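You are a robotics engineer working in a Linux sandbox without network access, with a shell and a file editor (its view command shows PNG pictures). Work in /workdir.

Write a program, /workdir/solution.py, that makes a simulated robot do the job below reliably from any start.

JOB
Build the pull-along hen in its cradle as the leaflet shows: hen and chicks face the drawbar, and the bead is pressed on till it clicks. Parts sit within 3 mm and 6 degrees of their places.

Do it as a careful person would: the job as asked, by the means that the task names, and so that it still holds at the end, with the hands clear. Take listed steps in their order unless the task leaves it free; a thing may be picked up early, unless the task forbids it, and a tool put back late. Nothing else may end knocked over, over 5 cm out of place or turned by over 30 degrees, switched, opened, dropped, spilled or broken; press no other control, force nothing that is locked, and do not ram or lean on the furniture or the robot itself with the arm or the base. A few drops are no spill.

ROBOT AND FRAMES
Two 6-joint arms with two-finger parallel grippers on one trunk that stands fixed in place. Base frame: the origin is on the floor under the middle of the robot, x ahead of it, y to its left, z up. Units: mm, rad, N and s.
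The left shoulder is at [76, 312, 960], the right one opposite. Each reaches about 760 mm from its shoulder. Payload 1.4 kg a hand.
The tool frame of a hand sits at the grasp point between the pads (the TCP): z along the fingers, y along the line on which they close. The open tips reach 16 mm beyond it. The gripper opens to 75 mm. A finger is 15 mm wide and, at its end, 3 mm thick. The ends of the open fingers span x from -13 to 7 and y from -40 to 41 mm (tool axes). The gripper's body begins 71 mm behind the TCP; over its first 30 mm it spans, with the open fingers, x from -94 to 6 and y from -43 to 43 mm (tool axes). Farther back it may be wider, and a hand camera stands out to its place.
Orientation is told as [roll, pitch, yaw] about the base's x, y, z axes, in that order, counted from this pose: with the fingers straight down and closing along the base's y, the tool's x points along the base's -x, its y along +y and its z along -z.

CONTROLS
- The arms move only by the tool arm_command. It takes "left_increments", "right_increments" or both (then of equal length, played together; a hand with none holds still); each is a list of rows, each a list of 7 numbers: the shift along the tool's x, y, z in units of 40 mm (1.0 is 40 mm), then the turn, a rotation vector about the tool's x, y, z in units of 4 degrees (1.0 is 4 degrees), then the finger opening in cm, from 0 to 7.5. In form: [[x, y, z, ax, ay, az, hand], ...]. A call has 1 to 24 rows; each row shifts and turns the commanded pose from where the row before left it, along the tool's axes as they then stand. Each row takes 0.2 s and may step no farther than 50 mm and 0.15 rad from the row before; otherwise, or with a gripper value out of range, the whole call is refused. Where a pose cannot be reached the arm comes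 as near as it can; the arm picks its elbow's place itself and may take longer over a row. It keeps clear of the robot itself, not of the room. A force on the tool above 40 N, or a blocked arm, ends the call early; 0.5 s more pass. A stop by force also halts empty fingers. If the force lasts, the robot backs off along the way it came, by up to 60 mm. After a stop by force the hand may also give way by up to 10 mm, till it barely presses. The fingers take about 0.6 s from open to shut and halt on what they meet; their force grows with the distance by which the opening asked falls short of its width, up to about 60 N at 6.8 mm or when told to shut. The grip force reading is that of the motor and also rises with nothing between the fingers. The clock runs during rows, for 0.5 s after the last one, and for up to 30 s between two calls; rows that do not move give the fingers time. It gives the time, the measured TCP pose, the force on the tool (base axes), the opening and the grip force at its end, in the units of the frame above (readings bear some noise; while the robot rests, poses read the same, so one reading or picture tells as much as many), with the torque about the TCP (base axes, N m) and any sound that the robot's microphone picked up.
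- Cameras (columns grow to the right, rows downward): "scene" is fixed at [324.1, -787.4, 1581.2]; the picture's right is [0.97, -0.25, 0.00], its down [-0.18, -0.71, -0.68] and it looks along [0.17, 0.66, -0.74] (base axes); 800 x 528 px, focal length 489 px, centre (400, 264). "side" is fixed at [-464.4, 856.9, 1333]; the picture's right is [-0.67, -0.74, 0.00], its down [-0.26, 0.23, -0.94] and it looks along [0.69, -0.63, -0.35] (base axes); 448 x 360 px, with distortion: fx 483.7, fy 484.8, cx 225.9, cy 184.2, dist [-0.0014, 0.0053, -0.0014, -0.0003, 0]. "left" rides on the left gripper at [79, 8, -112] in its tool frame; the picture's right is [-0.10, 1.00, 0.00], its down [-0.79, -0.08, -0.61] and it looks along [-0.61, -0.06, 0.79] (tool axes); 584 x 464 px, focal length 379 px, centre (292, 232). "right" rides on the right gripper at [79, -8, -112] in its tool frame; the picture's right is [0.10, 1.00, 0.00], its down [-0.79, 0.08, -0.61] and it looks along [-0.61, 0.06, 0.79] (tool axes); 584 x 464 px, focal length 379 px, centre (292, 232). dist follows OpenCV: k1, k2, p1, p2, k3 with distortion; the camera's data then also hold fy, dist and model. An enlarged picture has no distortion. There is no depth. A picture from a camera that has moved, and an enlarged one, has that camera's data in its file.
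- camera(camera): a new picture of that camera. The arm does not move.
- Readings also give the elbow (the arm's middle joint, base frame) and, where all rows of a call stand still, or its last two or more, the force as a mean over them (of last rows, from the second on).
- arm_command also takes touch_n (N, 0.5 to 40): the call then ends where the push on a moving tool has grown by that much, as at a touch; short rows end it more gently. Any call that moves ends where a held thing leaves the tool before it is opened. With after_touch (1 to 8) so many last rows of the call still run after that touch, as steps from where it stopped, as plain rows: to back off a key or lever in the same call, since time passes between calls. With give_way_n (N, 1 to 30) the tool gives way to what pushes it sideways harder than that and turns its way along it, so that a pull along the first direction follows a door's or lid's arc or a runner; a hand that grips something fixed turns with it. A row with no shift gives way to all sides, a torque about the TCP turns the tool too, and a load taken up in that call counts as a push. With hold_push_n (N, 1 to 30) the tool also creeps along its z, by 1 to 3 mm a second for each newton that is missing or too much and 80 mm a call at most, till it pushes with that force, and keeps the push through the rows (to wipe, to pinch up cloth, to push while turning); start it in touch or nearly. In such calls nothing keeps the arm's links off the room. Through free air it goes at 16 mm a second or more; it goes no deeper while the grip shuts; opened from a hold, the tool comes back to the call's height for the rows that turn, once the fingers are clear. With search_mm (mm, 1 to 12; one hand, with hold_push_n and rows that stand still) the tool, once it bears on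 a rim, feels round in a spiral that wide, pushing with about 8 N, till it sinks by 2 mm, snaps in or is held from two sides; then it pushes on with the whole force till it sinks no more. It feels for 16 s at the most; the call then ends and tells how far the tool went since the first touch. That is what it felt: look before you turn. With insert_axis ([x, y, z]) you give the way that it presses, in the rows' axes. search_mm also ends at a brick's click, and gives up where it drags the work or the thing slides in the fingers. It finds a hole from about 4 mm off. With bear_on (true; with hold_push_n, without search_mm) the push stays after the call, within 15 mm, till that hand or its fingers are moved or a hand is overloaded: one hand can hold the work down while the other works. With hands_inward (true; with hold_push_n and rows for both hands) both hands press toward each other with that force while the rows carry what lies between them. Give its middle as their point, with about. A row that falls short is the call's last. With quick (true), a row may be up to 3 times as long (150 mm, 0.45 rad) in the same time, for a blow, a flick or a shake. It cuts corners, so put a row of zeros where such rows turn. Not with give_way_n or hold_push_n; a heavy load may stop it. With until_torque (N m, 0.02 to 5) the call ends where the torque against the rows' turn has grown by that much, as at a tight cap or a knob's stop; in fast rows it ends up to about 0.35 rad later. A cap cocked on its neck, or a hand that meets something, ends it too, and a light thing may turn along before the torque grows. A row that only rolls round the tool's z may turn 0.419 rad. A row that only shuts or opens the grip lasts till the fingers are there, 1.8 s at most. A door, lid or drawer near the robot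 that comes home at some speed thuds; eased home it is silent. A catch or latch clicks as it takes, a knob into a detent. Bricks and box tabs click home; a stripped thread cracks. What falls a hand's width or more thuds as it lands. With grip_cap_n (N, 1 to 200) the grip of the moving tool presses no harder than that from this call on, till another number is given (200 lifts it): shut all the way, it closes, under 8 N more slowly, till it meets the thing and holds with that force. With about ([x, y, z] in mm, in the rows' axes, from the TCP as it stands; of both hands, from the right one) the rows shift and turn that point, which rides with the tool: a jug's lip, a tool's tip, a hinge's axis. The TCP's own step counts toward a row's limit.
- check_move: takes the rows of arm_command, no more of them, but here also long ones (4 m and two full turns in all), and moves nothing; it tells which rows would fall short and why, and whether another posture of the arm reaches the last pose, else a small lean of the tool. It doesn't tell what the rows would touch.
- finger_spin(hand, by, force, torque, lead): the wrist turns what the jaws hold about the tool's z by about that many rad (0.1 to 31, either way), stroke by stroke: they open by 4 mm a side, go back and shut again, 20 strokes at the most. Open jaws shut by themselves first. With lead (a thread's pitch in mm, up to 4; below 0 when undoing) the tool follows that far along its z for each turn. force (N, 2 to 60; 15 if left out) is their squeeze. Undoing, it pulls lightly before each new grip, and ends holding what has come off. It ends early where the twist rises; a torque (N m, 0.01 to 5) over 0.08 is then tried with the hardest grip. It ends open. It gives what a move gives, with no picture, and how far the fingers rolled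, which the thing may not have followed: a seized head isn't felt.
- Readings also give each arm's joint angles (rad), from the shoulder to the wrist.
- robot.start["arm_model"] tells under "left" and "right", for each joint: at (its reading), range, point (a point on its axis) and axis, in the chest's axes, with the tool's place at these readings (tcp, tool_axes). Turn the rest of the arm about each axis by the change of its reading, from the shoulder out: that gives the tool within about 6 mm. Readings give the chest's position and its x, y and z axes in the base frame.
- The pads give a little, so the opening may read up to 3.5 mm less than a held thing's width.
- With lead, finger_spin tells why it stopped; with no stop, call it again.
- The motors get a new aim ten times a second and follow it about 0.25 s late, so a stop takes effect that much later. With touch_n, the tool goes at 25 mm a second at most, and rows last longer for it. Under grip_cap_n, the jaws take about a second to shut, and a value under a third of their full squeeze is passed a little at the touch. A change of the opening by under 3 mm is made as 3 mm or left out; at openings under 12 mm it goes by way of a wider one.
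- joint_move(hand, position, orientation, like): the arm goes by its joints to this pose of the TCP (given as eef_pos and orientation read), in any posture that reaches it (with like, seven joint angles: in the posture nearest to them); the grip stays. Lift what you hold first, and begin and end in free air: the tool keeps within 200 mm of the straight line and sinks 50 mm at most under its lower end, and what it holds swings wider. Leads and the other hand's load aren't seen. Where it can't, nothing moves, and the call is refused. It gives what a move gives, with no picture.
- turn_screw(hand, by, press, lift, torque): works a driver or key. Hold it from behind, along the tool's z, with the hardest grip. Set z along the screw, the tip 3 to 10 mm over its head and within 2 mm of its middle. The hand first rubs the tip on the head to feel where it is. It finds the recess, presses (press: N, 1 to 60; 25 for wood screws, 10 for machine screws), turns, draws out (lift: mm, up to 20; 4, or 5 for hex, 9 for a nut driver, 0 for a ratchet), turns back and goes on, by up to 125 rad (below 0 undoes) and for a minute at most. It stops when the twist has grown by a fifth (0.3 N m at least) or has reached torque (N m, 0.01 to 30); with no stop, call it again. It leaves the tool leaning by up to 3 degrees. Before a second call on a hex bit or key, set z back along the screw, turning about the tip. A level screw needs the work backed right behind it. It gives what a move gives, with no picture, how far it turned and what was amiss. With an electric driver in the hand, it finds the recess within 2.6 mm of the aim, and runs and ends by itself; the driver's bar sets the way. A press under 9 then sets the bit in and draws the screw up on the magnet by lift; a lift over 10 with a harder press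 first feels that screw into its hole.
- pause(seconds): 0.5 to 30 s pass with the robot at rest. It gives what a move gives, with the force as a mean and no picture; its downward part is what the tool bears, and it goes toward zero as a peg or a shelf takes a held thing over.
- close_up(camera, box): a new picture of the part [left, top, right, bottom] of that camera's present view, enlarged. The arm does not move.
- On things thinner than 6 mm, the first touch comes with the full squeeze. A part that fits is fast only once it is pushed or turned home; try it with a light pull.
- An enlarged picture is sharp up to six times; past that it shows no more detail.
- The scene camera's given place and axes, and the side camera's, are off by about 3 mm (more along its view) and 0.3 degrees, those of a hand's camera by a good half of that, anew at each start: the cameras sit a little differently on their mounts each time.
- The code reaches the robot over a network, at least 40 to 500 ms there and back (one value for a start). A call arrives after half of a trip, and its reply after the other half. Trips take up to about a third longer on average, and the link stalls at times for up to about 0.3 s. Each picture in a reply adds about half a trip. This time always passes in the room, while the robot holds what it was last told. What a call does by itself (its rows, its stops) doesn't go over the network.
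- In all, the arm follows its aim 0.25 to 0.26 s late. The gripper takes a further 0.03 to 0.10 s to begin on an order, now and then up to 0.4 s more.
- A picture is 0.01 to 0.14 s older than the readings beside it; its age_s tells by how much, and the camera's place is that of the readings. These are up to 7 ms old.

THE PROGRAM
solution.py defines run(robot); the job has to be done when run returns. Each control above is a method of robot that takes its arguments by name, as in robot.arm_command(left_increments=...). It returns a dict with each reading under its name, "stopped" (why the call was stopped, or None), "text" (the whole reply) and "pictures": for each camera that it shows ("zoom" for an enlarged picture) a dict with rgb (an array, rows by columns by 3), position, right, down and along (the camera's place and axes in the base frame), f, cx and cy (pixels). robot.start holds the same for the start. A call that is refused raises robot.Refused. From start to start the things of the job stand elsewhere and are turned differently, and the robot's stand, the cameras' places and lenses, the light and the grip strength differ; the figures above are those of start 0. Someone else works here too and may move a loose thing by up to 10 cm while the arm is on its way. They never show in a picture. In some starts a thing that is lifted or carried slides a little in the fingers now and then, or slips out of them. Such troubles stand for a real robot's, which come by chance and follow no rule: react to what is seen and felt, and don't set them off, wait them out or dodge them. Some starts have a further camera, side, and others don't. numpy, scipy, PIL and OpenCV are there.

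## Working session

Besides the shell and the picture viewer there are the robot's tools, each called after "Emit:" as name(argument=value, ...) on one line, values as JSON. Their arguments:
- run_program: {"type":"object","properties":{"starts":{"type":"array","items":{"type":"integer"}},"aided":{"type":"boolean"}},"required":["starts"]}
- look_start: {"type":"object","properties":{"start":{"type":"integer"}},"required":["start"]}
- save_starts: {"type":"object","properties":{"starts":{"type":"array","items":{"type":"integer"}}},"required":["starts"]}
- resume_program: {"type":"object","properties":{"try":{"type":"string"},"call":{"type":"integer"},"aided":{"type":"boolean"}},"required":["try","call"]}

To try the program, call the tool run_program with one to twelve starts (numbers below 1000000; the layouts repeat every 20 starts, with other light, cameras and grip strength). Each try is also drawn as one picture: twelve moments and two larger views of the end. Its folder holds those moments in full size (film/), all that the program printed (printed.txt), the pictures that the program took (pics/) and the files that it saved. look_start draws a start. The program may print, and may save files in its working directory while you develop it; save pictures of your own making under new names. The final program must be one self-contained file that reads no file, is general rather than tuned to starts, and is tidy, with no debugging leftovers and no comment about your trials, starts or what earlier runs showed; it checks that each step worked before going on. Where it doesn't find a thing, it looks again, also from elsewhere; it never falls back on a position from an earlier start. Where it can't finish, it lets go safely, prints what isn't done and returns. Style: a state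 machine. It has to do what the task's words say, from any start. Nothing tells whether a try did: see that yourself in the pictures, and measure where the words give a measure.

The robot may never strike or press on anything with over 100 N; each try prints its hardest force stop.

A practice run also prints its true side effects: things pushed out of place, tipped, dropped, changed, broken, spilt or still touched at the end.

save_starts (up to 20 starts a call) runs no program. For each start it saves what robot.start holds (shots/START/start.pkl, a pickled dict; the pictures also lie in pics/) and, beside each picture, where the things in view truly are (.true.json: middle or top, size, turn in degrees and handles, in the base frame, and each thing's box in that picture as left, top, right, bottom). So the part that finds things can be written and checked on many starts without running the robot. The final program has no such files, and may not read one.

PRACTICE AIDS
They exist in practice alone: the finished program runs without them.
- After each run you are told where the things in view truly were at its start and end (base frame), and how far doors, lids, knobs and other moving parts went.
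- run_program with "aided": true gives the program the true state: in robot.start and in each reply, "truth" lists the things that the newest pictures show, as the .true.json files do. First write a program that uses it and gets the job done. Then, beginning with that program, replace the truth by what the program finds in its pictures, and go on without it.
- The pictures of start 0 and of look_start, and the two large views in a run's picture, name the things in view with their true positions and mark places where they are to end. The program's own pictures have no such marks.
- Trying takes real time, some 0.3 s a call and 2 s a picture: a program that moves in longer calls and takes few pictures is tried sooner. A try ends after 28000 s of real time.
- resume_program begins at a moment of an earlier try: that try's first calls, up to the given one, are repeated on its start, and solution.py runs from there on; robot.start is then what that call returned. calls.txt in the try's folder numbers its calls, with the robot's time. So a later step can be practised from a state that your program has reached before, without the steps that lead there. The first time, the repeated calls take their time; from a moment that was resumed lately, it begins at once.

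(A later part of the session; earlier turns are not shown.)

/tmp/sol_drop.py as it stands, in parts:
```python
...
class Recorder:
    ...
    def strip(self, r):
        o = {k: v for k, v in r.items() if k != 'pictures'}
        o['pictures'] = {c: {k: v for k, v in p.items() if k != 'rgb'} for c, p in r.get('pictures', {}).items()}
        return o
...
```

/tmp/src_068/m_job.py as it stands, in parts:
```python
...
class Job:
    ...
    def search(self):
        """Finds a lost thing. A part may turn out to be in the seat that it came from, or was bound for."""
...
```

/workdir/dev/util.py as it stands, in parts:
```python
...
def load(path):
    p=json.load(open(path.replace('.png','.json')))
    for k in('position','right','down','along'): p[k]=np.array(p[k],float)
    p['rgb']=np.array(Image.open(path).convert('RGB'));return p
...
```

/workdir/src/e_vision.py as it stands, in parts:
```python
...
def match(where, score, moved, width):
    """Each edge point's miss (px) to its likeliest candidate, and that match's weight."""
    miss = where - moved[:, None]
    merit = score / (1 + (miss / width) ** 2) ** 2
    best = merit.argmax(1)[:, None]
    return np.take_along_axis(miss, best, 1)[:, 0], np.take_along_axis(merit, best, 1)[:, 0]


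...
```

```bash
cd /workdir; dev/v 071_start161 625 690 '.' | cut -c1-200 | head -90; sed -n '/def line_up/,/def release/p' src/m_job.py
```

```text
= route 630 p197
 -> right wing left cost 19.1 grip w 38.1 dir [0.1 -0.9 -0.2] MEET
= reach 630 p197
 #198 left wing exp 43 cnt 43 sup 1.00 sure 1.00 det 0.95 d [-0.4 -0.2 -0.7 -0.4 -0.3 0] sd [0.2 0.6 0.1] 
 #199 right wing exp 58 cnt 38 sup 0.72 sure 0.84 det 0.67 d [0 0.1 0.1 0.1 -0.1 0] sd [0.1 0.2 0.5] 
= grasp 636 p199
 # settle left 1 calls miss [0.5 -0.2 -0.2]
 #200 left wing exp 56 cnt 55 sup 1.00 sure 1.00 det 0.95 d [-0.8 -0.4 -0.4 -0.1 -0.4 -0.1] sd [0.3 0.4 0.1] 
 #201 right wing exp 40 cnt 35 sup 0.92 sure 0.92 det 0.72 d [0.1 0 0 0 -0.2 0] sd [0.1 0.3 0.4] 
 # settle left 1 calls miss [-0.2 0.3 0.9]
 #202 left wing exp 62 cnt 65 sup 1.00 sure 1.00 det 0.95 d [-1.2 -0.1 0 -0.6 -2.0 -0.2] sd [0.4 0.5 0.1] 
 #203 right wing exp 23 cnt 24 sup 1.00 sure 1.00 det 0.61 d [1.4 -0.1 0 0 0 0.1] sd [0.1 0.7 0.6] 
 in hand [-0.8 0 -0.5 -0.8 0.2 -1.9] gap 37.1 width 38.1
= route 648 p203
 -> right wing left cost 10.5 put right wing [8. 0 0 0 0 0]
= approach 648 p203
 # viewpoint right 0.7
 #204 left chassis exp 347 cnt 276 sup 0.87 sure 0.87 det 0.81 d [-3.9 -2.6 0.1 -0.1 -0.3 -0.3] sd [0.1 0 0.1] 
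 #205 right chassis exp 374 cnt 76 sup 1.00 sure 1.00 det 0.88 d [0.3 0.3 0.2 0 0 0] sd [0.1 0.3 0.3] 
 #204 left hen exp 275 cnt 235 sup 0.87 sure 0.87 det 0.84 d [-0.8 -0.1 0 0 0 0] sd [0 0.1 0] 
 #205 right hen exp 241 cnt 229 sup 0.96 sure 0.96 det 0.83 d [-0.1 0.2 0.4 0 0 0] sd [0 0.1 0.1] 
 #204 left wing exp 23 cnt 16 sup 1.00 sure 1.00 det 0.86 d [0.2 0.2 0.1 0.3 -0.6 1.9] sd [0.7 0.5 0.2] 
 #205 right wing exp 46 cnt 43 sup 0.91 sure 0.91 det 0.90 d [0.2 0.2 0.1 0.3 0.3 0.8] sd [0.2 0.1 0.3] 
 watch [26.7 1.9 23.8 0 -2.3 3.1] hold [0.4 0.3 0.1 0.6 -0.2 2.5] ch [-0.1 0.3 0]
= line_up 655 p205
 # settle left 0 calls miss [-0.5 -0.7 -0.8]
 #206 left chassis exp 384 cnt 343 sup 0.92 sure 0.92 det 0.84 d [0.1 0 1.3 0.2 -0.1 -0.1] sd [0 0 0] 
 #207 right chassis exp 344 cnt 52 sup 1.00 sure 1.00 det 0.84 d [0 0 0 0 0 0] sd [0.1 0.3 0.3] 
 #206 left hen exp 291 cnt 269 sup 0.92 sure 0.92 det 0.90 d [0 0 0.3 0 0 0] sd [0 0.1 0] 
 #207 right hen exp 243 cnt 245 sup 0.97 sure 0.97 det 0.84 d [0 0 0 0 0 0] sd [0 0.1 0.1] 
 #207 right wing exp 28 cnt 28 sup 1.00 sure 1.00 det 0.87 d [0 -0.3 -0.1 0.1 0 0.1] sd [0.2 0.2 0.3] 
 watch [18.5 -0.8 -2.6 0.5 0.3 0.1] hold [0.4 0 0 0.8 -0.3 2.6] ch [0 0.2 0]
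 # settle right 2 calls miss [0.8 0.8 0.5]
 bear right 26.0 miss [-0.7 0.4 -0.4] z 796.2 dir [0.1 0 -0.9]
 #208 left chassis exp 371 cnt 341 sup 0.90 sure 0.90 det 0.86 d [-0.4 0.1 -0.9 0 0.1 -0.1] sd [0 0 0] 
 #208 left hen exp 291 cnt 262 sup 0.90 sure 0.90 det 0.91 d [0 0 -0.4 0 0.1 0] sd [0 0.1 0] 
 watch [18.1 -0.7 -2.9 0.5 0.4 0.1] hold [0.4 0 0 0.8 -0.3 2.6] ch [-0.3 0.2 0]
= enter 664 p208
 # settle left 7 calls miss [0 -0.2 0.1]
 advance F 2.0 -> [5.6 -0.1 1.8 -0.5 0.6 -0.5] read [-1.9 0.8 0]
 #209 left chassis exp 393 cnt 328 sup 0.83 sure 0.83 det 0.81 d [0.4 -0.4 0.3 0 -1.5 0] sd [0 0 0] 
 #209 left hen exp 302 cnt 287 sup 0.91 sure 0.91 det 0.92 d [-0.1 0 0.3 -0.6 -0.2 0.1] sd [0 0.1 0] 
 watch [6.7 -0.1 0.5 0 2.4 -0.7] hold [0.4 0 0 0.8 -0.3 2.6] ch [-0.6 0 0]
= push 674 p209
 #210 left chassis exp 403 cnt 351 sup 0.87 sure 0.87 det 0.87 d [0 0 0 0 0 0] sd [0 0 0] 
 #210 left hen exp 311 cnt 278 sup 0.90 sure 0.90 det 0.92 d [0 0 0 0 0 0] sd [0 0.1 0] 
 watch [6.7 -0.1 0.5 0 2.4 -0.7] hold [0.4 0 0 0.8 -0.3 2.6] ch [-0.6 0 0]
= release 675 p210
= check 677 p210
= squeeze 677 p210
 #211 right chassis exp 702 cnt 323 sup 0.98 sure 0.98 det 0.81 d [0 0.6 0.1 0 0 0] sd [0.1 0.5 0.2] 
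 #211 right hen exp 286 cnt 214 sup 0.81 sure 0.81 det 0.73 d [0.9 -1. 0.5 0.9 3.6 -0.2] sd [0.1 0.4 0.2] 
 # settle right 2 calls miss [-0.7 0.4 0.8]
= check 689 p211
 #212 left chassis exp 408 cnt 195 sup 0.50 sure 0.50 det 0.50 d [-0.5 0.2 -0.3 0.1 -0.1 -0.1] sd [0 0.1 0] 
 #213 right chassis exp 804 cnt 304 sup 0.92 sure 0.92 det 0.68 d [0.6 0.8 0.3 0.1 -0.1 -0.2] sd [0 0.3 0.3] 
 #212 left chassis exp 408 cnt 202 sup 0.51 sure 0.51 det 0.51 d [-0.6 0.1 -0.3 0.1 -0.3 -0.2] sd [0 0.1 0] 
 #213 right chassis exp 804 cnt 363 sup 0.99 sure 0.99 det 0.66 d [-0.5 0.1 0.3 0.2 -0.3 -0.8] sd [0 0.4 0.3] 
 #213 right chassis exp 804 cnt 363 sup 0.99 sure 0.99 det 0.66 d [-0.5 0.1 0.3 0.2 -0.3 -0.8] sd [0 0.4 0.3] 
 #212 left chassis exp 418 cnt 202 sup 0.51 sure 0.51 det 0.50 d [-0.4 -0.1 -0.7 0 -0.1 0.3] sd [0.1 0.1 0] 
 #212 left hen exp 293 cnt 240 sup 0.89 sure 0.89 det 0.88 d [-0.7 -0.9 -1.1 -0.2 -2.2 1.0] sd [0 0.1 0] 
 #213 right hen exp 294 cnt 252 sup 0.99 sure 0.99 det 0.94 d [0 -0.2 0.2 0 -0.2 0] sd [0 0.2 0.1] 
 #213 right wing exp 38 cnt 17 sup 0.59 sure 0.59 det 0.40 d [-7.1 0 0 0 0 -0.8] sd [0.2 0.6 0.3] 
 #213 right wing exp 38 cnt 20 sup 0.47 sure 0.44 det 0.30 d [2.6 -3.3 -12.9 -9.8 -0.6 -0.9] sd [0.1 2.1 0.1] 
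 #213 right wing exp 38 cnt 20 sup 0.47 sure 0.44 det 0.30 d [2.6 -3.3 -12.9 -9.8 -0.6 -0.9] sd [0.1 2.1 0.1] 
 judge right wing left right GONE [0 0 0 0 0 0]
 judge right wing None [0 0 0 0 0 0]
 # viewpoint right 0.8
 #214 right chassis exp 674 cnt 208 sup 0.89 sure 0.89 det 0.70 d [1.8 -2.1 0.4 -0.2 -0.1 -0.2] sd [0 0.2 0.4] 
 #214 right hen exp 284 cnt 223 sup 0.99 sure 0.99 det 0.87 d [0.2 -0.2 0.3 0.1 0 0] sd [0 0.1 0.1] 
 #214 right wing exp 58 cnt 19 sup 0.26 sure 0.26 det 0.28 d [0 0 0 0 0.1 0] sd [0.3 0.4 0.5] 
 #214 right wing exp 58 cnt 32 sup 0.42 sure 0.42 det 0.17 d [11.2 2.8 1.5 -3.1 3.6 -2.6] sd [0.3 1.3 2.6] 
 judge right wing right GONE [0 0 0 0 0 0]
 # viewpoint left 0.7
 #215 left chassis exp 539 cnt 104 sup 0.92 sure 0.92 det 0.86 d [-0.7 -0.6 0.2 0 0 -0.2] sd [0 0.5 0.5] 
 #215 left hen exp 293 cnt 215 sup 0.97 sure 0.97 det 0.91 d [0.1 -1.0 0.3 0.3 0 0] sd [0 0.1 0.2] 
 #215 left wing exp 83 cnt 21 sup 0.26 sure 0.26 det 0.21 d [0.7 0 0 0.1 0 0] sd [0.1 0.4 0.5] 
 #215 left wing exp 83 cnt 80 sup 0.86 sure 0.86 det 0.56 d [19.3 -1.3 3.8 -12.1 -6.5 -1.1] sd [0.1 0.9 1.7] 
 judge right wing left AMISS [19.2 -1.6 3. -12.4 -6.5 -1.1]
CHECK: the right wing does not sit well
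    def line_up(self):
        """Corrects the hand until the pictures agree that the part is before the seat."""
        fitting = self.fitting
        arm, seat = fitting.arm, fitting.seat
        for _ in range(3):
            aim = fitting.aim(fitting.hover)
            fitting.settle(fitting.hover, 1.5)
            fitting.watch()
            if fitting.slid:
                return State.ROUTE
            if strides(aim, fitting.aim(fitting.hover)) < 2.5:
                break
        if not fitting.backed and hold_down(self.cell, arm.other, seat.hold, [arm.pose, fitting.aim(fitting.stop)]):
            fitting.backed = True
            fitting.watch()
        return State.ENTER

    def enter(self):
        """Puts the part in by the first few mm, or draws it back to try a little to one side.

        A seat that leans away at the first touch is followed once.
        """
        fitting = self.fitting
        arm, seat = fitting.arm, fitting.seat
        arm.escape, start = (ENTRY + HOVER) * seat.out, seat.depth + 2.5
        arm.go(fitting.aim(start), pace=4)
        for _ in range(2):
            fitting.settle(start, 0.65)
            mouth = fitting.mouth
            fitting.advance(fitting.short - seat.depth + ENTRY, 2.0 * abs(seat.hold))
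            fitting.watch()
            if seat.entered(self.part.pose):
                return State.PUSH
            if (mouth - fitting.mouth) @ seat.out < 2 or fitting.slid:
                break
            start = fitting.short
        fitting.note_miss()
        arm.get_clear()
        self.part.loosen(SLID / 4)
        if fitting.tries == 3:
            self.cell.recalibrate()
        if fitting.tries == len(ASIDES):
            raise Setback(f"the {seat.kind} does not go in")
        return State.LINE_UP

    def push(self):
        """Pushes no harder than it takes to bring the part home."""
        fitting = self.fitting
        most = GENTLE if not fitting.backed else FORCES[-1] if fitting.seat.local_out[2] else SIDEWAYS_FORCE
        for force in (force for force in FORCES if force <= most):
            while not fitting.arrived and fitting.advance(4.0, force) > 1.2:
                pass
            if fitting.arrived:
                fitting.watch()
                if fitting.arrived or fitting.slid:
                    break
            if fitting.groping and self.setbacks[self.seat] < MOST_SETBACKS / 2:
                fitting.arm.get_clear()
                raise Setback("the wing does not slide onto its pegs")
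        return State.RELEASE

    def release(self):
```

```bash
cd /workdir/dev; rm -f /tmp/a.png; python3 show.py 071_start161 /tmp/a.png 3 0.9 207 208 209 210 211 215; sed -n '/^class Fitting/,/^class Job/p' ../src/m_job.py
```

```text
class Fitting:
    """The part in a hand on its way into a seat. Its progress is told in mm short of home."""

    def __init__(self, cell, part, move):
        self.cell, self.part, self.arm, self.seat = cell, part, move.arm, move.seat
        likeness = nearest_likeness(part.kind, move.pose)
        part.put(self.arm, part.local @ inv(likeness), IN_HAND)
        final, out = move.pose @ inv(likeness), self.seat.local_out
        self.stop, self.lean = final[:3, 3] @ out, final[:3, :3]
        self.hover = self.seat.depth + HOVER
        self.front = out * (part.shape.points @ out).min()
        self.planned_hold, self.force = part.local, 0.0
        self.tries, self.guesses, self.lead = 0, 0, np.zeros(2)
        self.across = np.eye(3)[self.seat.local_out == 0]
        self.observed, self.seen = False, None
        self.backed, self.rest = not self.seat.hold, cell.chassis.local
        self.arm.heard = ""

    def aim(self, short):
        """The tool's pose with the part so far short of home."""
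        aside = (ASIDES[self.guesses] + self.lead) @ self.across
        return self.seat.pose @ frame(short * self.seat.local_out + aside, self.lean) @ inv(self.part.local)

    @property
    def tip(self):
        """The end of the part that goes in first, in the tool's frame."""
        return place(self.part.local, self.front)

    @property
    def mouth(self):
        return place(self.seat.pose, self.front + self.seat.depth * self.seat.local_out)

    @property
    def short(self):
        return self.seat.misfit(self.part.pose)[0]

    @property
    def slid(self):
        mm, degrees = apart(inv(self.planned_hold), inv(self.part.local))
        return mm > 3 or degrees > 7

    @property
    def arrived(self):
        if self.part.kind == "bead":
            return "snap" in self.arm.heard or "click" in self.arm.heard
        if self.stop:
            return self.short < self.stop + 1.5 * (not self.groping)
        return self.short < (0.7 if self.seat is self.seat.whole else 1.5)

    @property
    def groping(self):
        """Whether it is a wing that the hen hides, so that only its sliding freely shows that it is on the pegs."""
        return self.part.kind == "wing" and self.stop > 0 and not self.seen

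    def watch(self):
        """Looks at the part and its seat; also with the fixed cameras after a miss, or while a hand's cannot."""
        names, blind = [self.arm.side, self.arm.other.side], not self.cell.cameras[self.arm.side].covers(self.mouth)
        if self.tries or blind or not self.observed or self.arm.other.pressing:
            names += onlookers(self.cell, self.mouth, [self.part])
        self.part.loosen(IN_HAND / 2)
        if blind:
            self.cell.look(names[:1], [self.part])
        marks = [thing for thing in self.cell.riding_on(self.seat.host)
                 if thing.kind in FEATHERS and self.part.kind in FEATHERS]
        self.seen = self.cell.look(names, [*stack(self.seat.host), *marks, self.part], self.mouth)[-1]
        if self.seen is False and not self.arrived:
            raise Missing(self.part)

    def settle(self, short, within):
        """Brings the part so far short of home, and within so many mm of its line."""
        self.arm.settle(self.aim(short), within + 2 * np.abs(self.seat.local_out), self.tip, self.seat.pose[:3, :3])

    def advance(self, step, force):
        """Pushes the part on, and tells how far it went."""
        before, self.force = self.short, force
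        self.arm.press(self.aim(max(before - step, self.stop - 0.8)), -force * self.seat.out, self.tip, pace=2.5)
        self.seat.host.jostle()
        return before - self.short

    def note_miss(self):
        """Aims against the way the part went astray or, if the pictures show none, a little to one side."""
        astray = self.across @ place(inv(self.seat.pose), self.part.pose[:3, 3]) - ASIDES[self.guesses]
        self.tries += 1
        if np.linalg.norm(astray) > 1:
            self.lead = np.clip(self.lead - 0.4 * astray, -1, 1)
        else:
            self.guesses += 1

    def ease(self):
        """Lets a chassis that has been tipped sink back, so that it does not fling the part off when that is let go."""
        chassis = self.cell.chassis
        for _ in range(3):
            if apart(self.rest, chassis.local)[1] > 1:
                self.arm.go(chassis.parent.pose @ self.rest @ inv(chassis.pose) @ self.arm.pose, pace=2.5, pressing=True)
                chassis.loosen(chassis.wander)
                self.cell.look([*self.cell.arms], stack(self.seat.host), self.mouth)


# ---------------------------------------------------------------- the job

MOST_SETBACKS, MOST_HANDLINGS = 8, 9
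ROOMY, TIGHT = (0.4,), (0.4, -1.0, -2.5)


class State(Enum):
    SURVEY = auto()
    CHOOSE = auto()
    REACH = auto()
    GRASP = auto()
    EXAMINE = auto()
    DRAG = auto()
    SLIDE = auto()
    ROUTE = auto()
    APPROACH = auto()
    LINE_UP = auto()
    ENTER = auto()
    PUSH = auto()
    RELEASE = auto()
    CHECK = auto()
    TAMP = auto()
    SQUEEZE = auto()
    STRAIGHTEN = auto()
    INSPECT = auto()
    RECOVER = auto()
    SEARCH = auto()
    PUT_DOWN = auto()
    FINISH = auto()
    DONE = auto()


class Verdict(Enum):
    GOOD = auto()
    AMISS = auto()
    GONE = auto()


PRESSED_BY = {"pin": State.TAMP, "wing": State.SQUEEZE}
LOCKED_BY = {"wheel": "pin", "bar": "bead"}


class Job:
```

View /tmp/a.png

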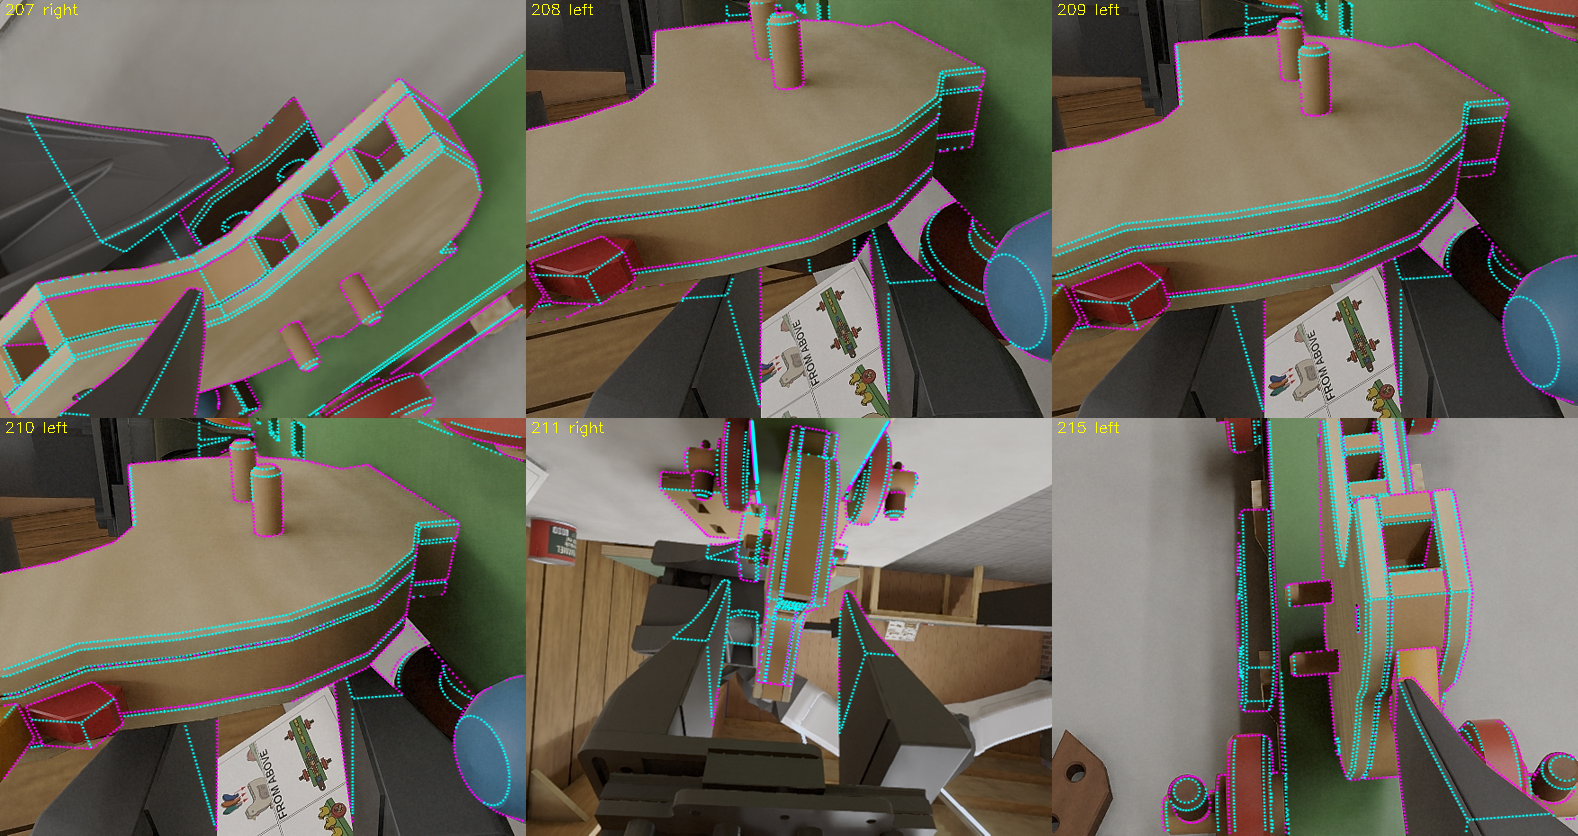

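```bash
cd /workdir/dev; cat rec.py | head -40; python3 - <<'E'
import pickle,numpy as np
np.set_printoptions(precision=1,suppress=True,linewidth=200)
import glob
f=glob.glob('/workdir/runs/071_start161/*.pkl');print(f)
L=pickle.load(open([x for x in f if 'shots' not in x][0],'rb'))
for i in range(662,679):
    n,k,r=L[i][:3]
    if 'left_eef_pos' in r: print(i,n,[x for x in k],np.array(r['left_eef_pos']),np.array(r['left_ft_force']),r['left_finger_gap'],r['left_grip_force'],[l for l in r['text'].split('\n') if 'sound' in l or 'thud' in l])
    else: print(i,n)
E
sed -n '/^def onlookers/,/^def /p' ../src/*.py
```

```text
class Recorder:
    """dev only: logs all calls"""
    def __init__(self, robot):
        self.robot = robot; self.start = robot.start; self.Refused = robot.Refused; self.log = []; self.npic = 0; self.tag = ''
        self.log.append(('start', {}, self.strip(robot.start), '', 0))
    def strip(self, r):
        o = {k: v for k, v in r.items() if k != 'pictures'}
        o['pictures'] = {c: {k: v for k, v in p.items() if k != 'rgb'} for c, p in r.get('pictures', {}).items()}
        return o
    def __getattr__(self, name):
        def call(**kw):
            import time; t0 = time.time(); r = getattr(self.robot, name)(**kw); r['wall'] = time.time() - t0; r['clock'] = time.time()
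            if r.get('pictures'): self.npic += 1
            self.log.append((name, kw, self.strip(r), self.tag, self.npic))
            return r
        return call
    def save(self):
        import pickle
        pickle.dump(self.log, open('calls.pkl', 'wb'))
['/workdir/runs/071_start161/shots.pkl', '/workdir/runs/071_start161/calls.pkl']
662 arm_command ['right_increments'] [586.8 -16.6 845.4] [ 4.8 -1.2 -1.2] 37.1 41.7 []
663 arm_command ['right_increments'] [586.8 -16.6 845.4] [ 5.  -1.6 -1.1] 37.1 41.8 []
664 close_up
665 arm_command ['left_increments'] [587.4 -13.8 849.8] [ 8.5 -2.  -1.9] 37.1 41.4 []
666 arm_command ['left_increments'] [585.8 -15.1 846.9] [ 0.3  0.5 -2.3] 37.1 42.0 []
667 arm_command ['left_increments'] [587.8 -14.3 851.6] [-5.5  1.6  1.1] 37.1 41.9 []
668 arm_command ['left_increments'] [587.6 -14.6 851.5] [-3.6  1.1  0.2] 37.1 41.7 []
669 arm_command ['left_increments'] [587.6 -13.6 850.6] [ 1.5 -0.3  0.9] 37.1 41.3 []
670 arm_command ['left_increments'] [584.5 -13.5 843.5] [ 9.4 -1.5 -2.5] 37.1 42.0 []
671 arm_command ['left_increments'] [586.5 -13.3 846.2] [-8.2  1.6  1.3] 37.1 41.2 []
672 arm_command ['left_increments'] [586.2 -14.9 848.1] [ 8.  -2.  -3.1] 37.1 42.0 []
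673 arm_command ['left_increments'] [574.4 -15.7 849.4] [-1.9  0.8  0. ] 37.1 41.6 []
674 close_up
675 close_up
676 arm_command ['left_increments', 'grip_cap_n'] [574.6 -15.9 852.4] [-9.5  1.4  1. ] 46.2 0.1 []
677 arm_command ['left_increments'] [575.7  16.2 860. ] [-8.4  1.2  3. ] 46.1 0.1 []
678 arm_command ['right_increments'] [575.9  16.  861.1] [-3.2  0.6  1.2] 46.1 0.1 []
def onlookers(cell, target, things):
    """The fixed cameras that have a fair view of some things near a point."""
    return [name for name, camera in cell.cameras.items() if camera.parent is None and camera.covers(target)
            and in_sight(cell, camera.pose[:3, 3], target, things, None) > 0.35]


def crossing(rays, across):
```

```bash
cd /workdir; sed -n '/def release/,$p' src/m_job.py
```

```text
    def release(self):
        fitting, part = self.fitting, self.part
        arm, seat, short = fitting.arm, fitting.seat, max(fitting.short, 0)
        if fitting.force > GENTLE:
            arm.press(arm.pose, -GENTLE / 2 * seat.out, fitting.tip)
        fitting.ease()
        arm.spread_to(arm.gap + PAD_GIVE + LEAVING_PLAY)
        arm.escape, arm.pressing = -BACK_OFF * arm.pose[:3, 2], False
        seat.receive(part, SEATED, short)
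        part.loosen(spread(0.5 + 0.5 * short * np.abs(seat.local_out), 1.5 + 2.5 * np.abs(seat.local_out)))
        arm.get_clear()
        seat.host.jostle()
        if part.kind == "bead":
            seat.clicked = fitting.arrived
            if not seat.clicked:
                raise Setback("the bead did not click")
        return State.CHECK

    def judge(self, seat, names):
        """Looks how the part in a seat sits; None if the pictures do not tell."""
        seen = self.cell.look(names, stack(seat.part), seat.middle, max(WINDOW, seat.part.shape.radius + 15))[-1]
        if not seen:
            return None if seen is None else Verdict.GONE
        short, aside, degrees = seat.misfit(seat.part.pose)
        loose = 3 if seat.clicked or seat is not seat.whole else np.interp(self.setbacks[seat], (2, 5), (1, 1.3))
        excess, doubt = short - loose * HOME, doubt_between(seat.part, seat.host, seat.pose)
        depth_doubt, turn_doubt = (np.sqrt(seat.local_out @ doubt[k:k + 3, k:k + 3] @ seat.local_out) for k in (0, 3))
        if depth_doubt > max(0.6, abs(excess) / 1.5) or seat.kind in FEATHERS and turn_doubt > 1.5 * DEGREE:
            return None
        return Verdict.GOOD if excess < 0 and aside < 2.2 * loose and degrees < 4.5 * loose else Verdict.AMISS

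    def views_of(self, seat):
        """Cameras that may show the part in a seat, the handiest first."""
        cell = self.cell
        yield [*cell.arms]
        yield onlookers(cell, seat.middle, [seat.part])
        for arm in cell.arms.values():
            arm.get_clear()
        for arm in sorted(cell.arms.values(), key=lambda arm: np.linalg.norm(arm.chain.foot - seat.middle)):
            if post_observer(cell, arm, seat.middle, [seat.part], [seat.out]):
                yield [arm.side]

    def check(self):
        """Sees how the part sits now that it has been let go; a bad finding takes a second opinion."""
        seat, fitting, self.fitting = self.part.seat, self.fitting, None
        if fitting and seat is self.seat and seat.kind in PRESSED_BY and seat.misfit(self.part.pose)[0] > HOME:
            return PRESSED_BY[seat.kind]
        verdicts = []
        for names in self.views_of(seat):
            verdicts += filter(None, [self.judge(seat, names)])
            if Verdict.GOOD in verdicts or verdicts.count(Verdict.AMISS) > 1:
                break
        for arm in self.cell.arms.values():
            arm.get_clear()
        if Verdict.GOOD in verdicts or not verdicts:
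            seat.done = seat is seat.whole
            return State.CHOOSE
        if self.locked(seat) and seat.kind != "bar":
            self.setbacks[seat] = MOST_SETBACKS
        elif Verdict.AMISS not in verdicts:
            raise Missing(self.part)
        raise Setback(f"the {seat.name} does not sit well")

    def locked(self, seat):
        """Whether later parts keep this one from being taken up again."""
        later = [other for other in self.seats[self.seats.index(seat.whole) + 1:] if other.part]
        return any(other.host is seat.part or LOCKED_BY.get(seat.kind) == other.kind
                   and np.linalg.norm(other.middle - seat.middle) < 40 for other in later)

    def tamp(self):
        """Presses a pin home with shut fingertips."""
        cell, pin, seat = self.cell, self.part, self.seat

        def head():
            return place(pin.pose, PIN_LENGTH * Z)

        plans = []
        for arm in (arm for arm in cell.arms.values() if arm.escape is None):
            other = arm.other
            pose, cost = bearing_pose(cell, arm, [head()], [other.pose if other.pressing else other.pose_at(PARKED)])
            if pose is not None and (other.pressing or holding_pose(cell, other, seat.hold, [pose]) is not None):
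                plans.append((cost, arm, pose))
        if not plans:
            raise Setback("there is no room to press the pin home")
        _, arm, pose = min(plans, key=lambda plan: plan[0])
        self.attempt = arm, pose
        come_to_bear(cell, arm, pose)
        if not arm.other.pressing and not hold_down(cell, arm.other, seat.hold, [pose]):
            raise Impasse("there is no room to hold the chassis down")
        cell.look([arm.side], stack(seat.host))
        pin.loosen(SEATED)
        cell.look([arm.side], [pin], head(), 25)
        tip, axes = fingertip(pose), pose[:3, :3]
        for slack in np.linspace(1.8, 3.0, 6):
            pose = frame(head() - axes @ tip, axes)
            arm.settle(shifted(pose, 2.5 * Z), (0.8, 0.8, 1.5), tip, np.eye(3))
            arm.press(pose, -GENTLE * Z, tip)
            cell.look([arm.side], [pin], head(), 25)
            if np.linalg.norm((place(arm.pose, tip) - head())[:2]) < slack:
                break
        short = max(seat.misfit(pin.pose)[0], 0)
        sunk = bear_down(arm, frame(head() - axes @ tip, axes), short)
        seat.receive(pin, SEATED, max(short - sunk, 0))
        pin.loosen(spread([0, 0, 3], 0))
        arm.get_clear()
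        seat.host.jostle()
        return State.CHECK

    def pinch(self, grips, play, touched):
        """Shuts the handier hand for a moment, by one of some grips in the frame of the seat's host."""
        cell, host = self.cell, self.seat.host
        stops = {arm: Stop(arm, grips, host.pose[None], 0, 0 * Z, play, cell.obstacles(touched), 0.4)
                 for arm in cell.arms.values()}
        plans = [(*best_grip(grips, [stop])[:2], arm) for arm, stop in stops.items()]
        cost, grip, arm = min(plans, key=lambda plan: plan[0])
        if np.isinf(cost):
            raise Setback(f"there is no way to get at the {self.seat.name}")
        for each in cell.arms.values():
            each.get_clear()
        self.part, self.move = host, Move(cost, arm, grips.frames[grip])
        self.attempt = arm, self.grasp_pose()
        set_opening(cell, arm, grips.widths[grip] + play)
        travel(cell, arm, self.grasp_pose(BACK_OFF + 10))
        self.sight()
        arm.escape = -(BACK_OFF + 10) * arm.pose[:3, 2]
        arm.go(self.grasp_pose(5), pace=6)
        arm.settle(self.grasp_pose(), ON_GRIP)
        arm.shut(GRIP_FORCE)
        arm.spread_to(arm.gap + PAD_GIVE + TAKING_PLAY)
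        arm.get_clear()
        host.jostle()
        self.part = self.seat.part

    def squeeze(self):
        """Presses the wings home between the fingers, across the hen."""
        hen = self.seat.host
        wings = [seat for seat in self.seats if seat.kind == "wing" and seat.part]
        flanks = np.array([flank(hen, wings, side) for side in (1, -1)])
        (high, low), now = flanks.T[0] * [1, -1], flanks.T[1] * [1, -1]
        middle = (high + low + now.sum()) / 4
        play = 2 * np.abs(now - middle).max() - high + low + TAKING_PLAY
        self.pinch(squeezing_grips(middle, high - low), play, [wing.part for wing in wings] + [hen])
        for wing in wings:
            wing.receive(wing.part, SEATED)
            wing.part.loosen(spread([2, 0, 0], 0))
        return State.CHECK

    def straighten(self):
        """Turns the drawbar back into line under the bead."""
        seat, grips = self.seat, grips_for("bar", False)
        leverage = (grips.frames @ [0, 0, TIP - 5, 1])[:, 1]
        self.pinch(Grips(seat.local @ grips.frames, grips.widths, grips.costs + 0.2 * (40 - leverage)), TAKING_PLAY + 4,
                   [seat.part])
        seat.receive(seat.part, SEATED)
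        seat.part.loosen(spread(0, [0, 0, 3]))
        return State.CHECK

    def inspect(self):
        """Looks over the finished toy; whatever is amiss is taken up again."""
        self.inspections += 1
        if self.inspections > 2:
            return State.FINISH
        cell = self.cell
        for side, y in (("left", 90), ("right", -90)):
            post_observer(cell, cell.arms[side], place(cell.chassis.pose, (0, y, 40)), [cell.chassis], [Z], (280, 400))
        for seat in self.seats:
            seat.part.loosen(SEATED / 2 + spread(0, 2.0 * np.abs(seat.local_out)))
            nearest = "left" if seat.middle[1] > cell.chassis.pose[1, 3] else "right"
            verdict = (self.judge(seat, [nearest]) or self.judge(seat, [cell.arms[nearest].other.side])
                       or self.judge(seat, onlookers(cell, seat.middle, [seat.part])))
            if verdict in (Verdict.AMISS, Verdict.GONE):
                seat.done = False
                self.doubted.add(seat)
        return State.CHOOSE if self.doubted else State.FINISH

    def recover(self):
        """Gets both hands clear after a setback, and finds out what they still hold."""
        cell, part, fitting = self.cell, self.held, self.fitting
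        if part:
            part.holder.shut(GRIP_FORCE)
        if part and part.holder.gap < 3:
            self.suspect = part
            part.put(None, part.pose, STILL)
            part.found, part = False, None
        if part and fitting and fitting.arm.escape is not None and fitting.short < fitting.seat.depth - 3:
            self.suspect = None
            return State.RELEASE
        for arm in sorted(cell.arms.values(), key=lambda arm: arm.pressing):
            if arm.opening == 0 and arm.gap > 3 and not (part and part.holder is arm):
                arm.spread_to(arm.gap + PAD_GIVE + TAKING_PLAY)
            arm.get_clear()
        self.fitting = None
        if self.setbacks[self.seat] >= MOST_SETBACKS:
            return State.PUT_DOWN if part else State.FINISH
        if part and self.suspect is part and self.setbacks[self.seat] % 3 == 0:
            return State.PUT_DOWN
        if part:
            suspect, self.suspect = self.suspect, None
            return State.EXAMINE if suspect is part else State.ROUTE
        return State.SEARCH if self.suspect else State.CHOOSE

    def search(self):
        """Finds a lost thing. A part may turn out to be in the seat that it came from, or was bound for."""
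        cell, thing, self.suspect = self.cell, self.suspect, None
        thing = thing.parent if thing is cell.chassis else thing
        seat, before = thing.seat, thing.pose
        near = np.minimum(place(before, thing.shape.middle), [np.inf, np.inf, CHASSIS_TOP])
        if seat:
            seat.done = False
        thing.unseat()
        thing.found, thing.fallen = False, thing.handled
        if not search_for(cell, thing, near if before[0, 3] > TRUNK_FRONT else None, seat):
            self.setbacks[self.seat] += 3
            raise Setback(f"the {thing.kind} is nowhere to be seen")
        for seat in (seat for seat in (thing.origin, self.seat) if seat and seat.kind == thing.kind):
            short, aside, degrees = seat.misfit(thing.pose)
            if short < seat.depth and aside < 4 and degrees < 12 and not (thing.seat or seat.part):
                seat.receive(thing, SHIFTED, short)
                self.doubted |= {seat} & {self.seat}
        self.vouched = thing if apart(before, thing.pose)[0] < 3 else None
        return State.CHOOSE

    def put_down(self):
        """Lays the held part on the table, to take it anew or to leave it there."""
        part = self.held
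        arm = part.holder
        pose = laying_pose(self.cell, part)
        travel(self.cell, arm, shifted(pose, 25 * Z))
        arm.go(pose, pace=5)
        arm.spread_to(arm.gap + PAD_GIVE + TAKING_PLAY)
        part.put(None, part.pose, STILL)
        part.origin, self.suspect, arm.escape = None, part, 50 * Z
        arm.get_clear()
        return State.SEARCH if self.setbacks[self.seat] < MOST_SETBACKS else State.FINISH

    def finish(self):
        for arm in self.cell.arms.values():
            park(self.cell, arm)
        return State.DONE


def run(robot):
    Job(robot).run()
```

```bash
cd /workdir; sed -n '/^class Job/,/def line_up/p' src/m_job.py; sed -n '/^def post_observer/,/^def /p;/^def hold_down/,/^def /p' src/k_travel.py; cat /tmp/t81.log | grep -- '->'; tail -14 /tmp/t81.log | cut -c1-250
```

```text
class Job:
    """The state machine: each state is a method of the same name, which gives the next state."""

    def __init__(self, robot):
        self.cell = Cell(robot)
        self.seats = unpack(self.cell)
        self.setbacks, self.handlings, self.inspections = Counter(), Counter(), 0
        self.doubted, self.dragged = set(), set()
        self.seat = self.part = self.move = self.fitting = self.attempt = None
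        self.suspect = self.vouched = None

    def run(self, state=State.SURVEY):
        while state is not State.DONE:
            try:
                state = getattr(self, state.name.lower())()
            except (Setback, self.cell.robot.Refused, ArithmeticError, LookupError, ValueError) as trouble:
                print(f"{state.name}: {trouble}")
                self.setbacks[self.seat] += 1
                self.suspect = getattr(trouble, "thing", self.suspect)
                if self.attempt:
                    self.attempt[0].mishaps += [self.attempt[1]] * (4 if isinstance(trouble, Impasse) else 1)
                state = State.RECOVER if self.setbacks[self.seat] < MOST_SETBACKS + 4 else State.DONE
        left = [seat.name for seat in self.seats if not seat.done]
        print("Not done: " + ", ".join(left) if left else "The hen is built.")

    @property
    def held(self):
        return next((thing for thing in self.cell.things if thing.holder), None)

    def survey(self):
        """Finds the things, and learns the errors of both arms from them."""
        cell, scene = self.cell, self.cell.cameras["scene"]
        roots = [thing for thing in cell.things if thing.parent is None]
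        for shot in itertools.chain([(scene, scene.view(cell.robot.start["pictures"]["scene"]))], overviews(cell)):
            if shot[0].parent:
                take_bearings(cell, shot)
            for thing in roots:
                if not thing.found and (thing.kind in FIXTURES or shot[0].parent):
                    find(cell, shot, thing)
        return State.CHOOSE

    def best_move(self, parts, clearances=TIGHT):
        """The part that is easiest to bring to the seat, and what to do with it first."""
        relays = [seat.perch for seat in self.seats
                  if seat.kind == self.seat.kind and seat.kind in PERCHES and not (seat.part or seat.perch.part)]
        for least in clearances:
            best, chosen = Move(), None
            for part in parts:
                move = Routes(self.cell, part, least).first_move(self.seat, relays, best.cost)
                if move.cost < best.cost:
                    best, chosen = move, part
            if chosen:
                return chosen, best
        return None, None

    def choose(self):
        """Takes up the leaflet's next seat."""
        seat = next((seat for seat in self.seats if not seat.done), None)
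        if seat is not self.seat:
            for arm in self.cell.arms.values():
                arm.mishaps.clear()
        self.seat, self.fitting, self.attempt = seat, None, None
        if self.setbacks[seat] >= MOST_SETBACKS:
            return State.FINISH
        if seat is None:
            return State.INSPECT
        self.suspect = next((thing for thing in self.cell.things if not thing.found), None)
        if self.suspect:
            return State.SEARCH
        if seat in self.doubted:
            self.doubted.remove(seat)
            self.part = seat.part
            return State.CHECK
        if seat.part and (seat.kind == "pin" or seat.kind == "wing" and self.setbacks[seat] % 4 < 3):
            self.part = seat.part
            return PRESSED_BY[seat.kind]
        if seat.part and seat.kind == "bar" and self.locked(seat):
            return State.STRAIGHTEN
        spare = [thing for thing in self.cell.things
                 if thing.kind == seat.kind and not (thing.seat and thing.seat in self.seats)]
        begun = [thing for thing in spare if not thing.seat or thing.seat.whole in self.seats]
        parts = [seat.part] if seat.part else begun or spare
        tray, fallen = parts[0].parent, parts[0].fallen and not parts[0].seat
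        self.cell.depth = max(LEAFLET_FRONT, fallen * (place(parts[0].pose, parts[0].shape.points)[:, 0].max() + 12))
        self.part, self.move = self.best_move(parts, ROOMY if fallen and self.setbacks[seat] % 2 == 0 else TIGHT)
        if self.part is None and fallen:
            self.part = parts[0]
            return State.SLIDE
        if self.part is None and tray and tray.kind in TRAY_LAYOUT and tray not in self.dragged:
            self.part, self.move = dragging_move(self.cell, parts[0])
        if self.part is None:
            raise Setback(f"there is no way to bring the {seat.name}")
        return State.REACH

    def count_handling(self):
        self.handlings[self.seat] += 1
        self.setbacks[self.seat] += self.handlings[self.seat] > MOST_HANDLINGS

    def grasp_pose(self, back=0.0):
        return self.part.pose @ self.move.grip @ frame(-back * Z)

    def sight(self):
        """Looks at the part that is about to be taken. One that a search has just vouched for may show badly."""
        arm, nodes = self.move.arm, stack(self.part)
        seen = self.cell.look([arm.side] + [arm.other.side] * bool(self.part.holder), nodes)
        if seen[-1] is False and nodes[seen.index(False)] is not self.vouched:
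            raise Missing(nodes[seen.index(False)])

    def reach(self):
        """Brings the open hand before the part, wherever that is."""
        cell, part, arm = self.cell, self.part, self.move.arm
        if part.holder:
            travel(cell, part.holder, self.move.meeting)
        self.attempt = arm, self.grasp_pose()
        set_opening(cell, arm, self.move.width + TAKING_PLAY)
        travel(cell, arm, self.grasp_pose(BACK_OFF), short=45)
        expected = part.pose
        self.sight()
        if apart(expected, part.pose)[0] > 12 and not part.holder:
            return State.CHOOSE
        travel(cell, arm, self.grasp_pose(BACK_OFF))
        side = part.seat and -part.seat.hold
        if side and not hold_down(cell, arm.other, side, [self.grasp_pose(), arm.pose]):
            raise Impasse("there is no room to hold the chassis down")
        return State.GRASP

    def grasp(self):
        """Closes on the part, frees it from its place or the other hand, and sees how it is held."""
        cell, part, arm = self.cell, self.part, self.move.arm
        giver, part.handled = part.holder, True
        self.count_handling()
        for _ in range(3):
            arm.settle(self.grasp_pose(BACK_OFF - 8), (3, 2, 4))
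            self.sight()
            if apart(arm.pose, self.grasp_pose(BACK_OFF - 8))[0] < 7:
                break
        arm.escape = -BACK_OFF * self.grasp_pose()[:3, 2]
        arm.go(self.grasp_pose(12), pace=6)
        arm.go(self.grasp_pose(3), pace=5)
        arm.settle(self.grasp_pose(), ON_GRIP)
        arm.shut(GRIP_FORCE)
        self.vouched = None
        if self.misheld:
            raise Setback(f"the {part.kind} is not held as planned")
        if self.move.drag is not None:
            return State.DRAG
        arm.escape = None if giver else way_out(part.seat, part.pose)
        seat, pose, taken = part.seat, part.pose, arm.pose
        part.jostle()
        part.unseat()
        part.put(arm, inv(self.move.grip), spread(1, 3))
        if seat is self.seat and not seat.hold and seat.entered(pose) and self.setbacks[seat] % 3:
            likeness = nearest_likeness(part.kind, inv(seat.pose) @ pose)
            self.fitting = Fitting(cell, part, Move(arm=arm, seat=seat, pose=likeness))
            self.fitting.watch()
            self.fitting.advance(0.0, FORCES[0])
            return State.PUSH
        if giver:
            giver.escape = -BACK_OFF * giver.pose[:3, 2]
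            giver.spread_to(giver.gap + PAD_GIVE + LEAVING_PLAY)
        arm.get_clear()
        arm.other.get_clear()
        shots = [cell.snap(holder.side) for holder in (arm, giver) if holder]
        if seat and arm.gap > 3 and self.jammed(seat, shots[0]):
            arm.go(taken, pace=4, pressing=True)
            arm.escape = -BACK_OFF * taken[:3, 2]
            seat.receive(part, SHIFTED)
            raise Setback(f"the {part.kind} has jammed in its place")
        if seat:
            cell.measure(shots, seat.host)
        if cell.measure(shots, part) is False:
            raise Missing(part)
        return State.EXAMINE if part.fallen and not (giver or seat) else State.ROUTE

    def examine(self):
        """Sees afresh how the part lies in the hand."""
        part = self.held
        arm, finding = part.holder, study(self.cell, part, [part.pose])
        if finding and finding.sureness > LIKELY:
            part.put(arm, inv(arm.pose) @ finding.pose, spread(1.5, 3))
            self.cell.look([arm.side, arm.other.side], [part], finding.pivot[:3, 3], part.shape.radius + 30)
        return State.ROUTE

    @property
    def misheld(self):
        return abs(self.move.arm.gap + PAD_GIVE - self.move.width) > 2.5

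    def jammed(self, seat, shot):
        """Whether a picture shows that a host has come along with the part that was drawn from it."""
        host, base, along, raised = seat.host, seat.host.base, np.abs(seat.local_out), []
        staying = self.cell.fit(shot, host, spread(3 - 3 * along, 1.5 * along) + STILL)
        for way in (8, 16):
            host.base = base @ frame(way * seat.local_out)
            raised.append(self.cell.fit(shot, host, spread(4 + 4 * along, 4)))
        host.base, coming = base, max(raised, key=lambda fit: fit.support)
        come = (coming.pose @ seat.local - seat.pose)[:3, 3] @ seat.out
        return come > 5 and coming.support > max(PLAIN, staying.support + 0.12)

    def drag(self):
        """Moves a tray a little by the part in the fingers."""
        arm, tray = self.move.arm, self.part.parent
        self.dragged.add(tray)
        start = arm.pose
        for share in np.linspace(0.1, 1, 10):
            arm.go(between(start, self.move.drag @ start, share), pace=5)
        arm.pressing = True
        arm.relax()
        done, at = arm.pose @ inv(start), self.part.pose[:3, 3]
        level = frame(place(done, at) * [1, 1, 0], turn(Z, yaw_of(done))) @ frame(at * [-1, -1, 0])
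        tray.put(None, level @ tray.pose, on_table(4, 2))
        arm.spread_to(arm.gap + PAD_GIVE + TAKING_PLAY)
        arm.escape = -BACK_OFF * arm.pose[:3, 2]
        arm.get_clear()
        self.sight()
        return State.CHOOSE

    def slide(self):
        """Pushes a fallen part that cannot be gripped to a better place."""
        cell, part = self.cell, self.part
        self.count_handling()
        arm, pose, stroke, shift = best_slide(cell, part)
        self.move, self.attempt, planned = Move(arm=arm), (arm, pose), part.pose
        park(cell, arm.other)
        set_opening(cell, arm, PUSHING_GAP)
        travel(cell, arm, shifted(pose, 28 * Z))
        self.sight()
        arm.escape, self.suspect = 30 * Z - 6 * unit(stroke), part
        pose = shifted(pose, (place(part.pose, part.shape.middle) - place(planned, part.shape.middle)) * [1, 1, 0])
        arm.settle(shifted(pose, 8 * Z), (2, 2, 2), fingertip(pose), np.eye(3))
        arm.settle(pose, (2, 2, 1), fingertip(pose), np.eye(3))
        part.put(None, shifted(part.pose, shift), STILL)
        arm.go(shifted(pose, stroke), pace=6)
        arm.get_clear()
        return State.SEARCH

    def route(self):
        """Chooses the next move by how the part lies in the hand."""
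        self.held.holder.other.get_clear()
        self.part, self.move = self.best_move([self.held])
        if self.part is None or self.setbacks[self.seat] >= MOST_SETBACKS:
            self.setbacks[self.seat] += 1
            return State.PUT_DOWN
        return State.APPROACH if self.move.grip is None else State.REACH

    def approach(self):
        """Brings the part before its seat, with the other hand's camera watching."""
        cell, arm = self.cell, self.move.arm
        fitting = self.fitting = Fitting(cell, self.part, self.move)
        self.attempt = arm, fitting.aim(fitting.stop)
        travel(cell, arm, fitting.aim(fitting.hover), short=20)
        own = unit(cell.cameras[arm.side].pose[:3, 3] - fitting.mouth)
        fitting.observed = post_observer(cell, arm.other, fitting.mouth, [self.part, fitting.seat.host],
                                         [own, fitting.seat.out + 0.5 * own],
                                         work=[fitting.aim(fitting.hover), fitting.aim(fitting.stop)])
        fitting.watch()
        if fitting.slid:
            return State.ROUTE
        travel(cell, arm, fitting.aim(fitting.hover))
        return State.LINE_UP

    def line_up(self):
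def post_observer(cell, arm, target, things, across=(), distances=(200, 400), work=()):
    """Takes an idle arm to where its camera sees things well, and tells whether there is such a place."""
    goal, merit = viewpoint(cell, arm, target, things, across, distances, work)
    if merit > 0.05:
        set_opening(cell, arm, WIDE_OPEN)
        travel(cell, arm, goal)
    return merit > 0.05


# ---------------------------------------------------------------- pressing with the fingertips

HOLD_OFFSET, HOLD_FORCE = 18.0, 26.0
FIRM, HARDEST = 20.0, 32.0
PUSHING_GAP, EASY_REACH = 6.0, 470.0


def fingertip(axes):
def hold_down(cell, arm, side, work):
    """Presses on one side of the chassis until the arm is told to get clear; tells whether there is room to."""
    pose = holding_pose(cell, arm, side, work)
    if pose is not None:
        come_to_bear(cell, arm, pose)
        arm.go(pose, pace=3, pressing=True)
        arm.press(pose, -HOLD_FORCE * Z, fingertip(pose))
        cell.chassis.jostle()
    return pose is not None


def touching_poses(arm, spot, obstacles):
{} n 307 found 0.87 missing 0.04 sup 0.83 err 0.35 >2: 0.05 rep 0.583 decoy 0.10 0.02 auc 0.980 | LOW found 0.58 missing 0.10 s
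base 0.3589390054154733
```

```bash
cd /workdir/dev; cat > t82.py <<'E'
import glob,re,collections
C=collections.Counter()
for f in sorted(glob.glob('/workdir/runs/0[5-7]*_start*/log.txt')):
    L=open(f).read().split('\n')
    cur=None
    for i,l in enumerate(L):
        m=re.search(r'-> (\w+ wing) (\w+) cost .* put (.*) \[ *([-\d.]+)',l)
        if m: cur=m.groups()
        elif '->' in l and 'cost' in l: cur=None
        if l.startswith('= release') or re.match(r'.*=+ *release',l):
            if cur and float(cur[3])>0:
                j=i
                w=[k for k in range(i-1,max(i-60,0),-1) if L[k].strip().startswith('watch')]
                seg=L[w[1]+1:w[0]] if len(w)>1 else []
                seen=any(re.search(r'wing exp .* sure (0\.[789]|1\.)',x) for x in seg)
                nxt=[]
                for x in L[i+1:i+200]:
                    if re.match(r'.*=+ *choose',x): break
                    nxt.append(x)
                bad=[x for x in nxt if re.match(r'[A-Z_]+: ',x)]
                C[cur[0],cur[1],cur[2],seen,bool(bad)]+=1
                if bad: print(f.split('/')[3],cur,seen,bad,[x.strip()[:90] for x in nxt if 'judge' in x][-1:])
for k,v in sorted(C.items()): print(k,v)
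E
python3 t82.py; sed -n '/def entered/,/^$/p' ../src/*.py
```

```text
056_start23 ('right wing', 'left', 'right wing', '8.') False ['RELEASE: the left arm was stopped: stopped in row 2 (right hand): the force on the tool passed its limit at 40 N (the readings are from after the stop); the commanded pose is now the measured one'] []
065_start145 ('right wing', 'left', 'right wing', '8.') False ['CHECK: the wing is not where it was'] ['judge right wing left GONE [0. 0. 0. 0. 0. 0.]']
071_start161 ('right wing', 'left', 'right wing', '8.') False ['CHECK: the right wing does not sit well'] ['judge right wing left AMISS [ 19.23  -1.67   3.   -12.42  -6.55  -1.1 ]']
('right wing', 'left', 'right wing', False, False) 76
('right wing', 'left', 'right wing', False, True) 3
('right wing', 'left', 'right wing', True, False) 4
    def entered(self, pose):
        short, aside, _ = self.misfit(pose)
        return short < self.depth - 2.2 and aside < 2.5
```

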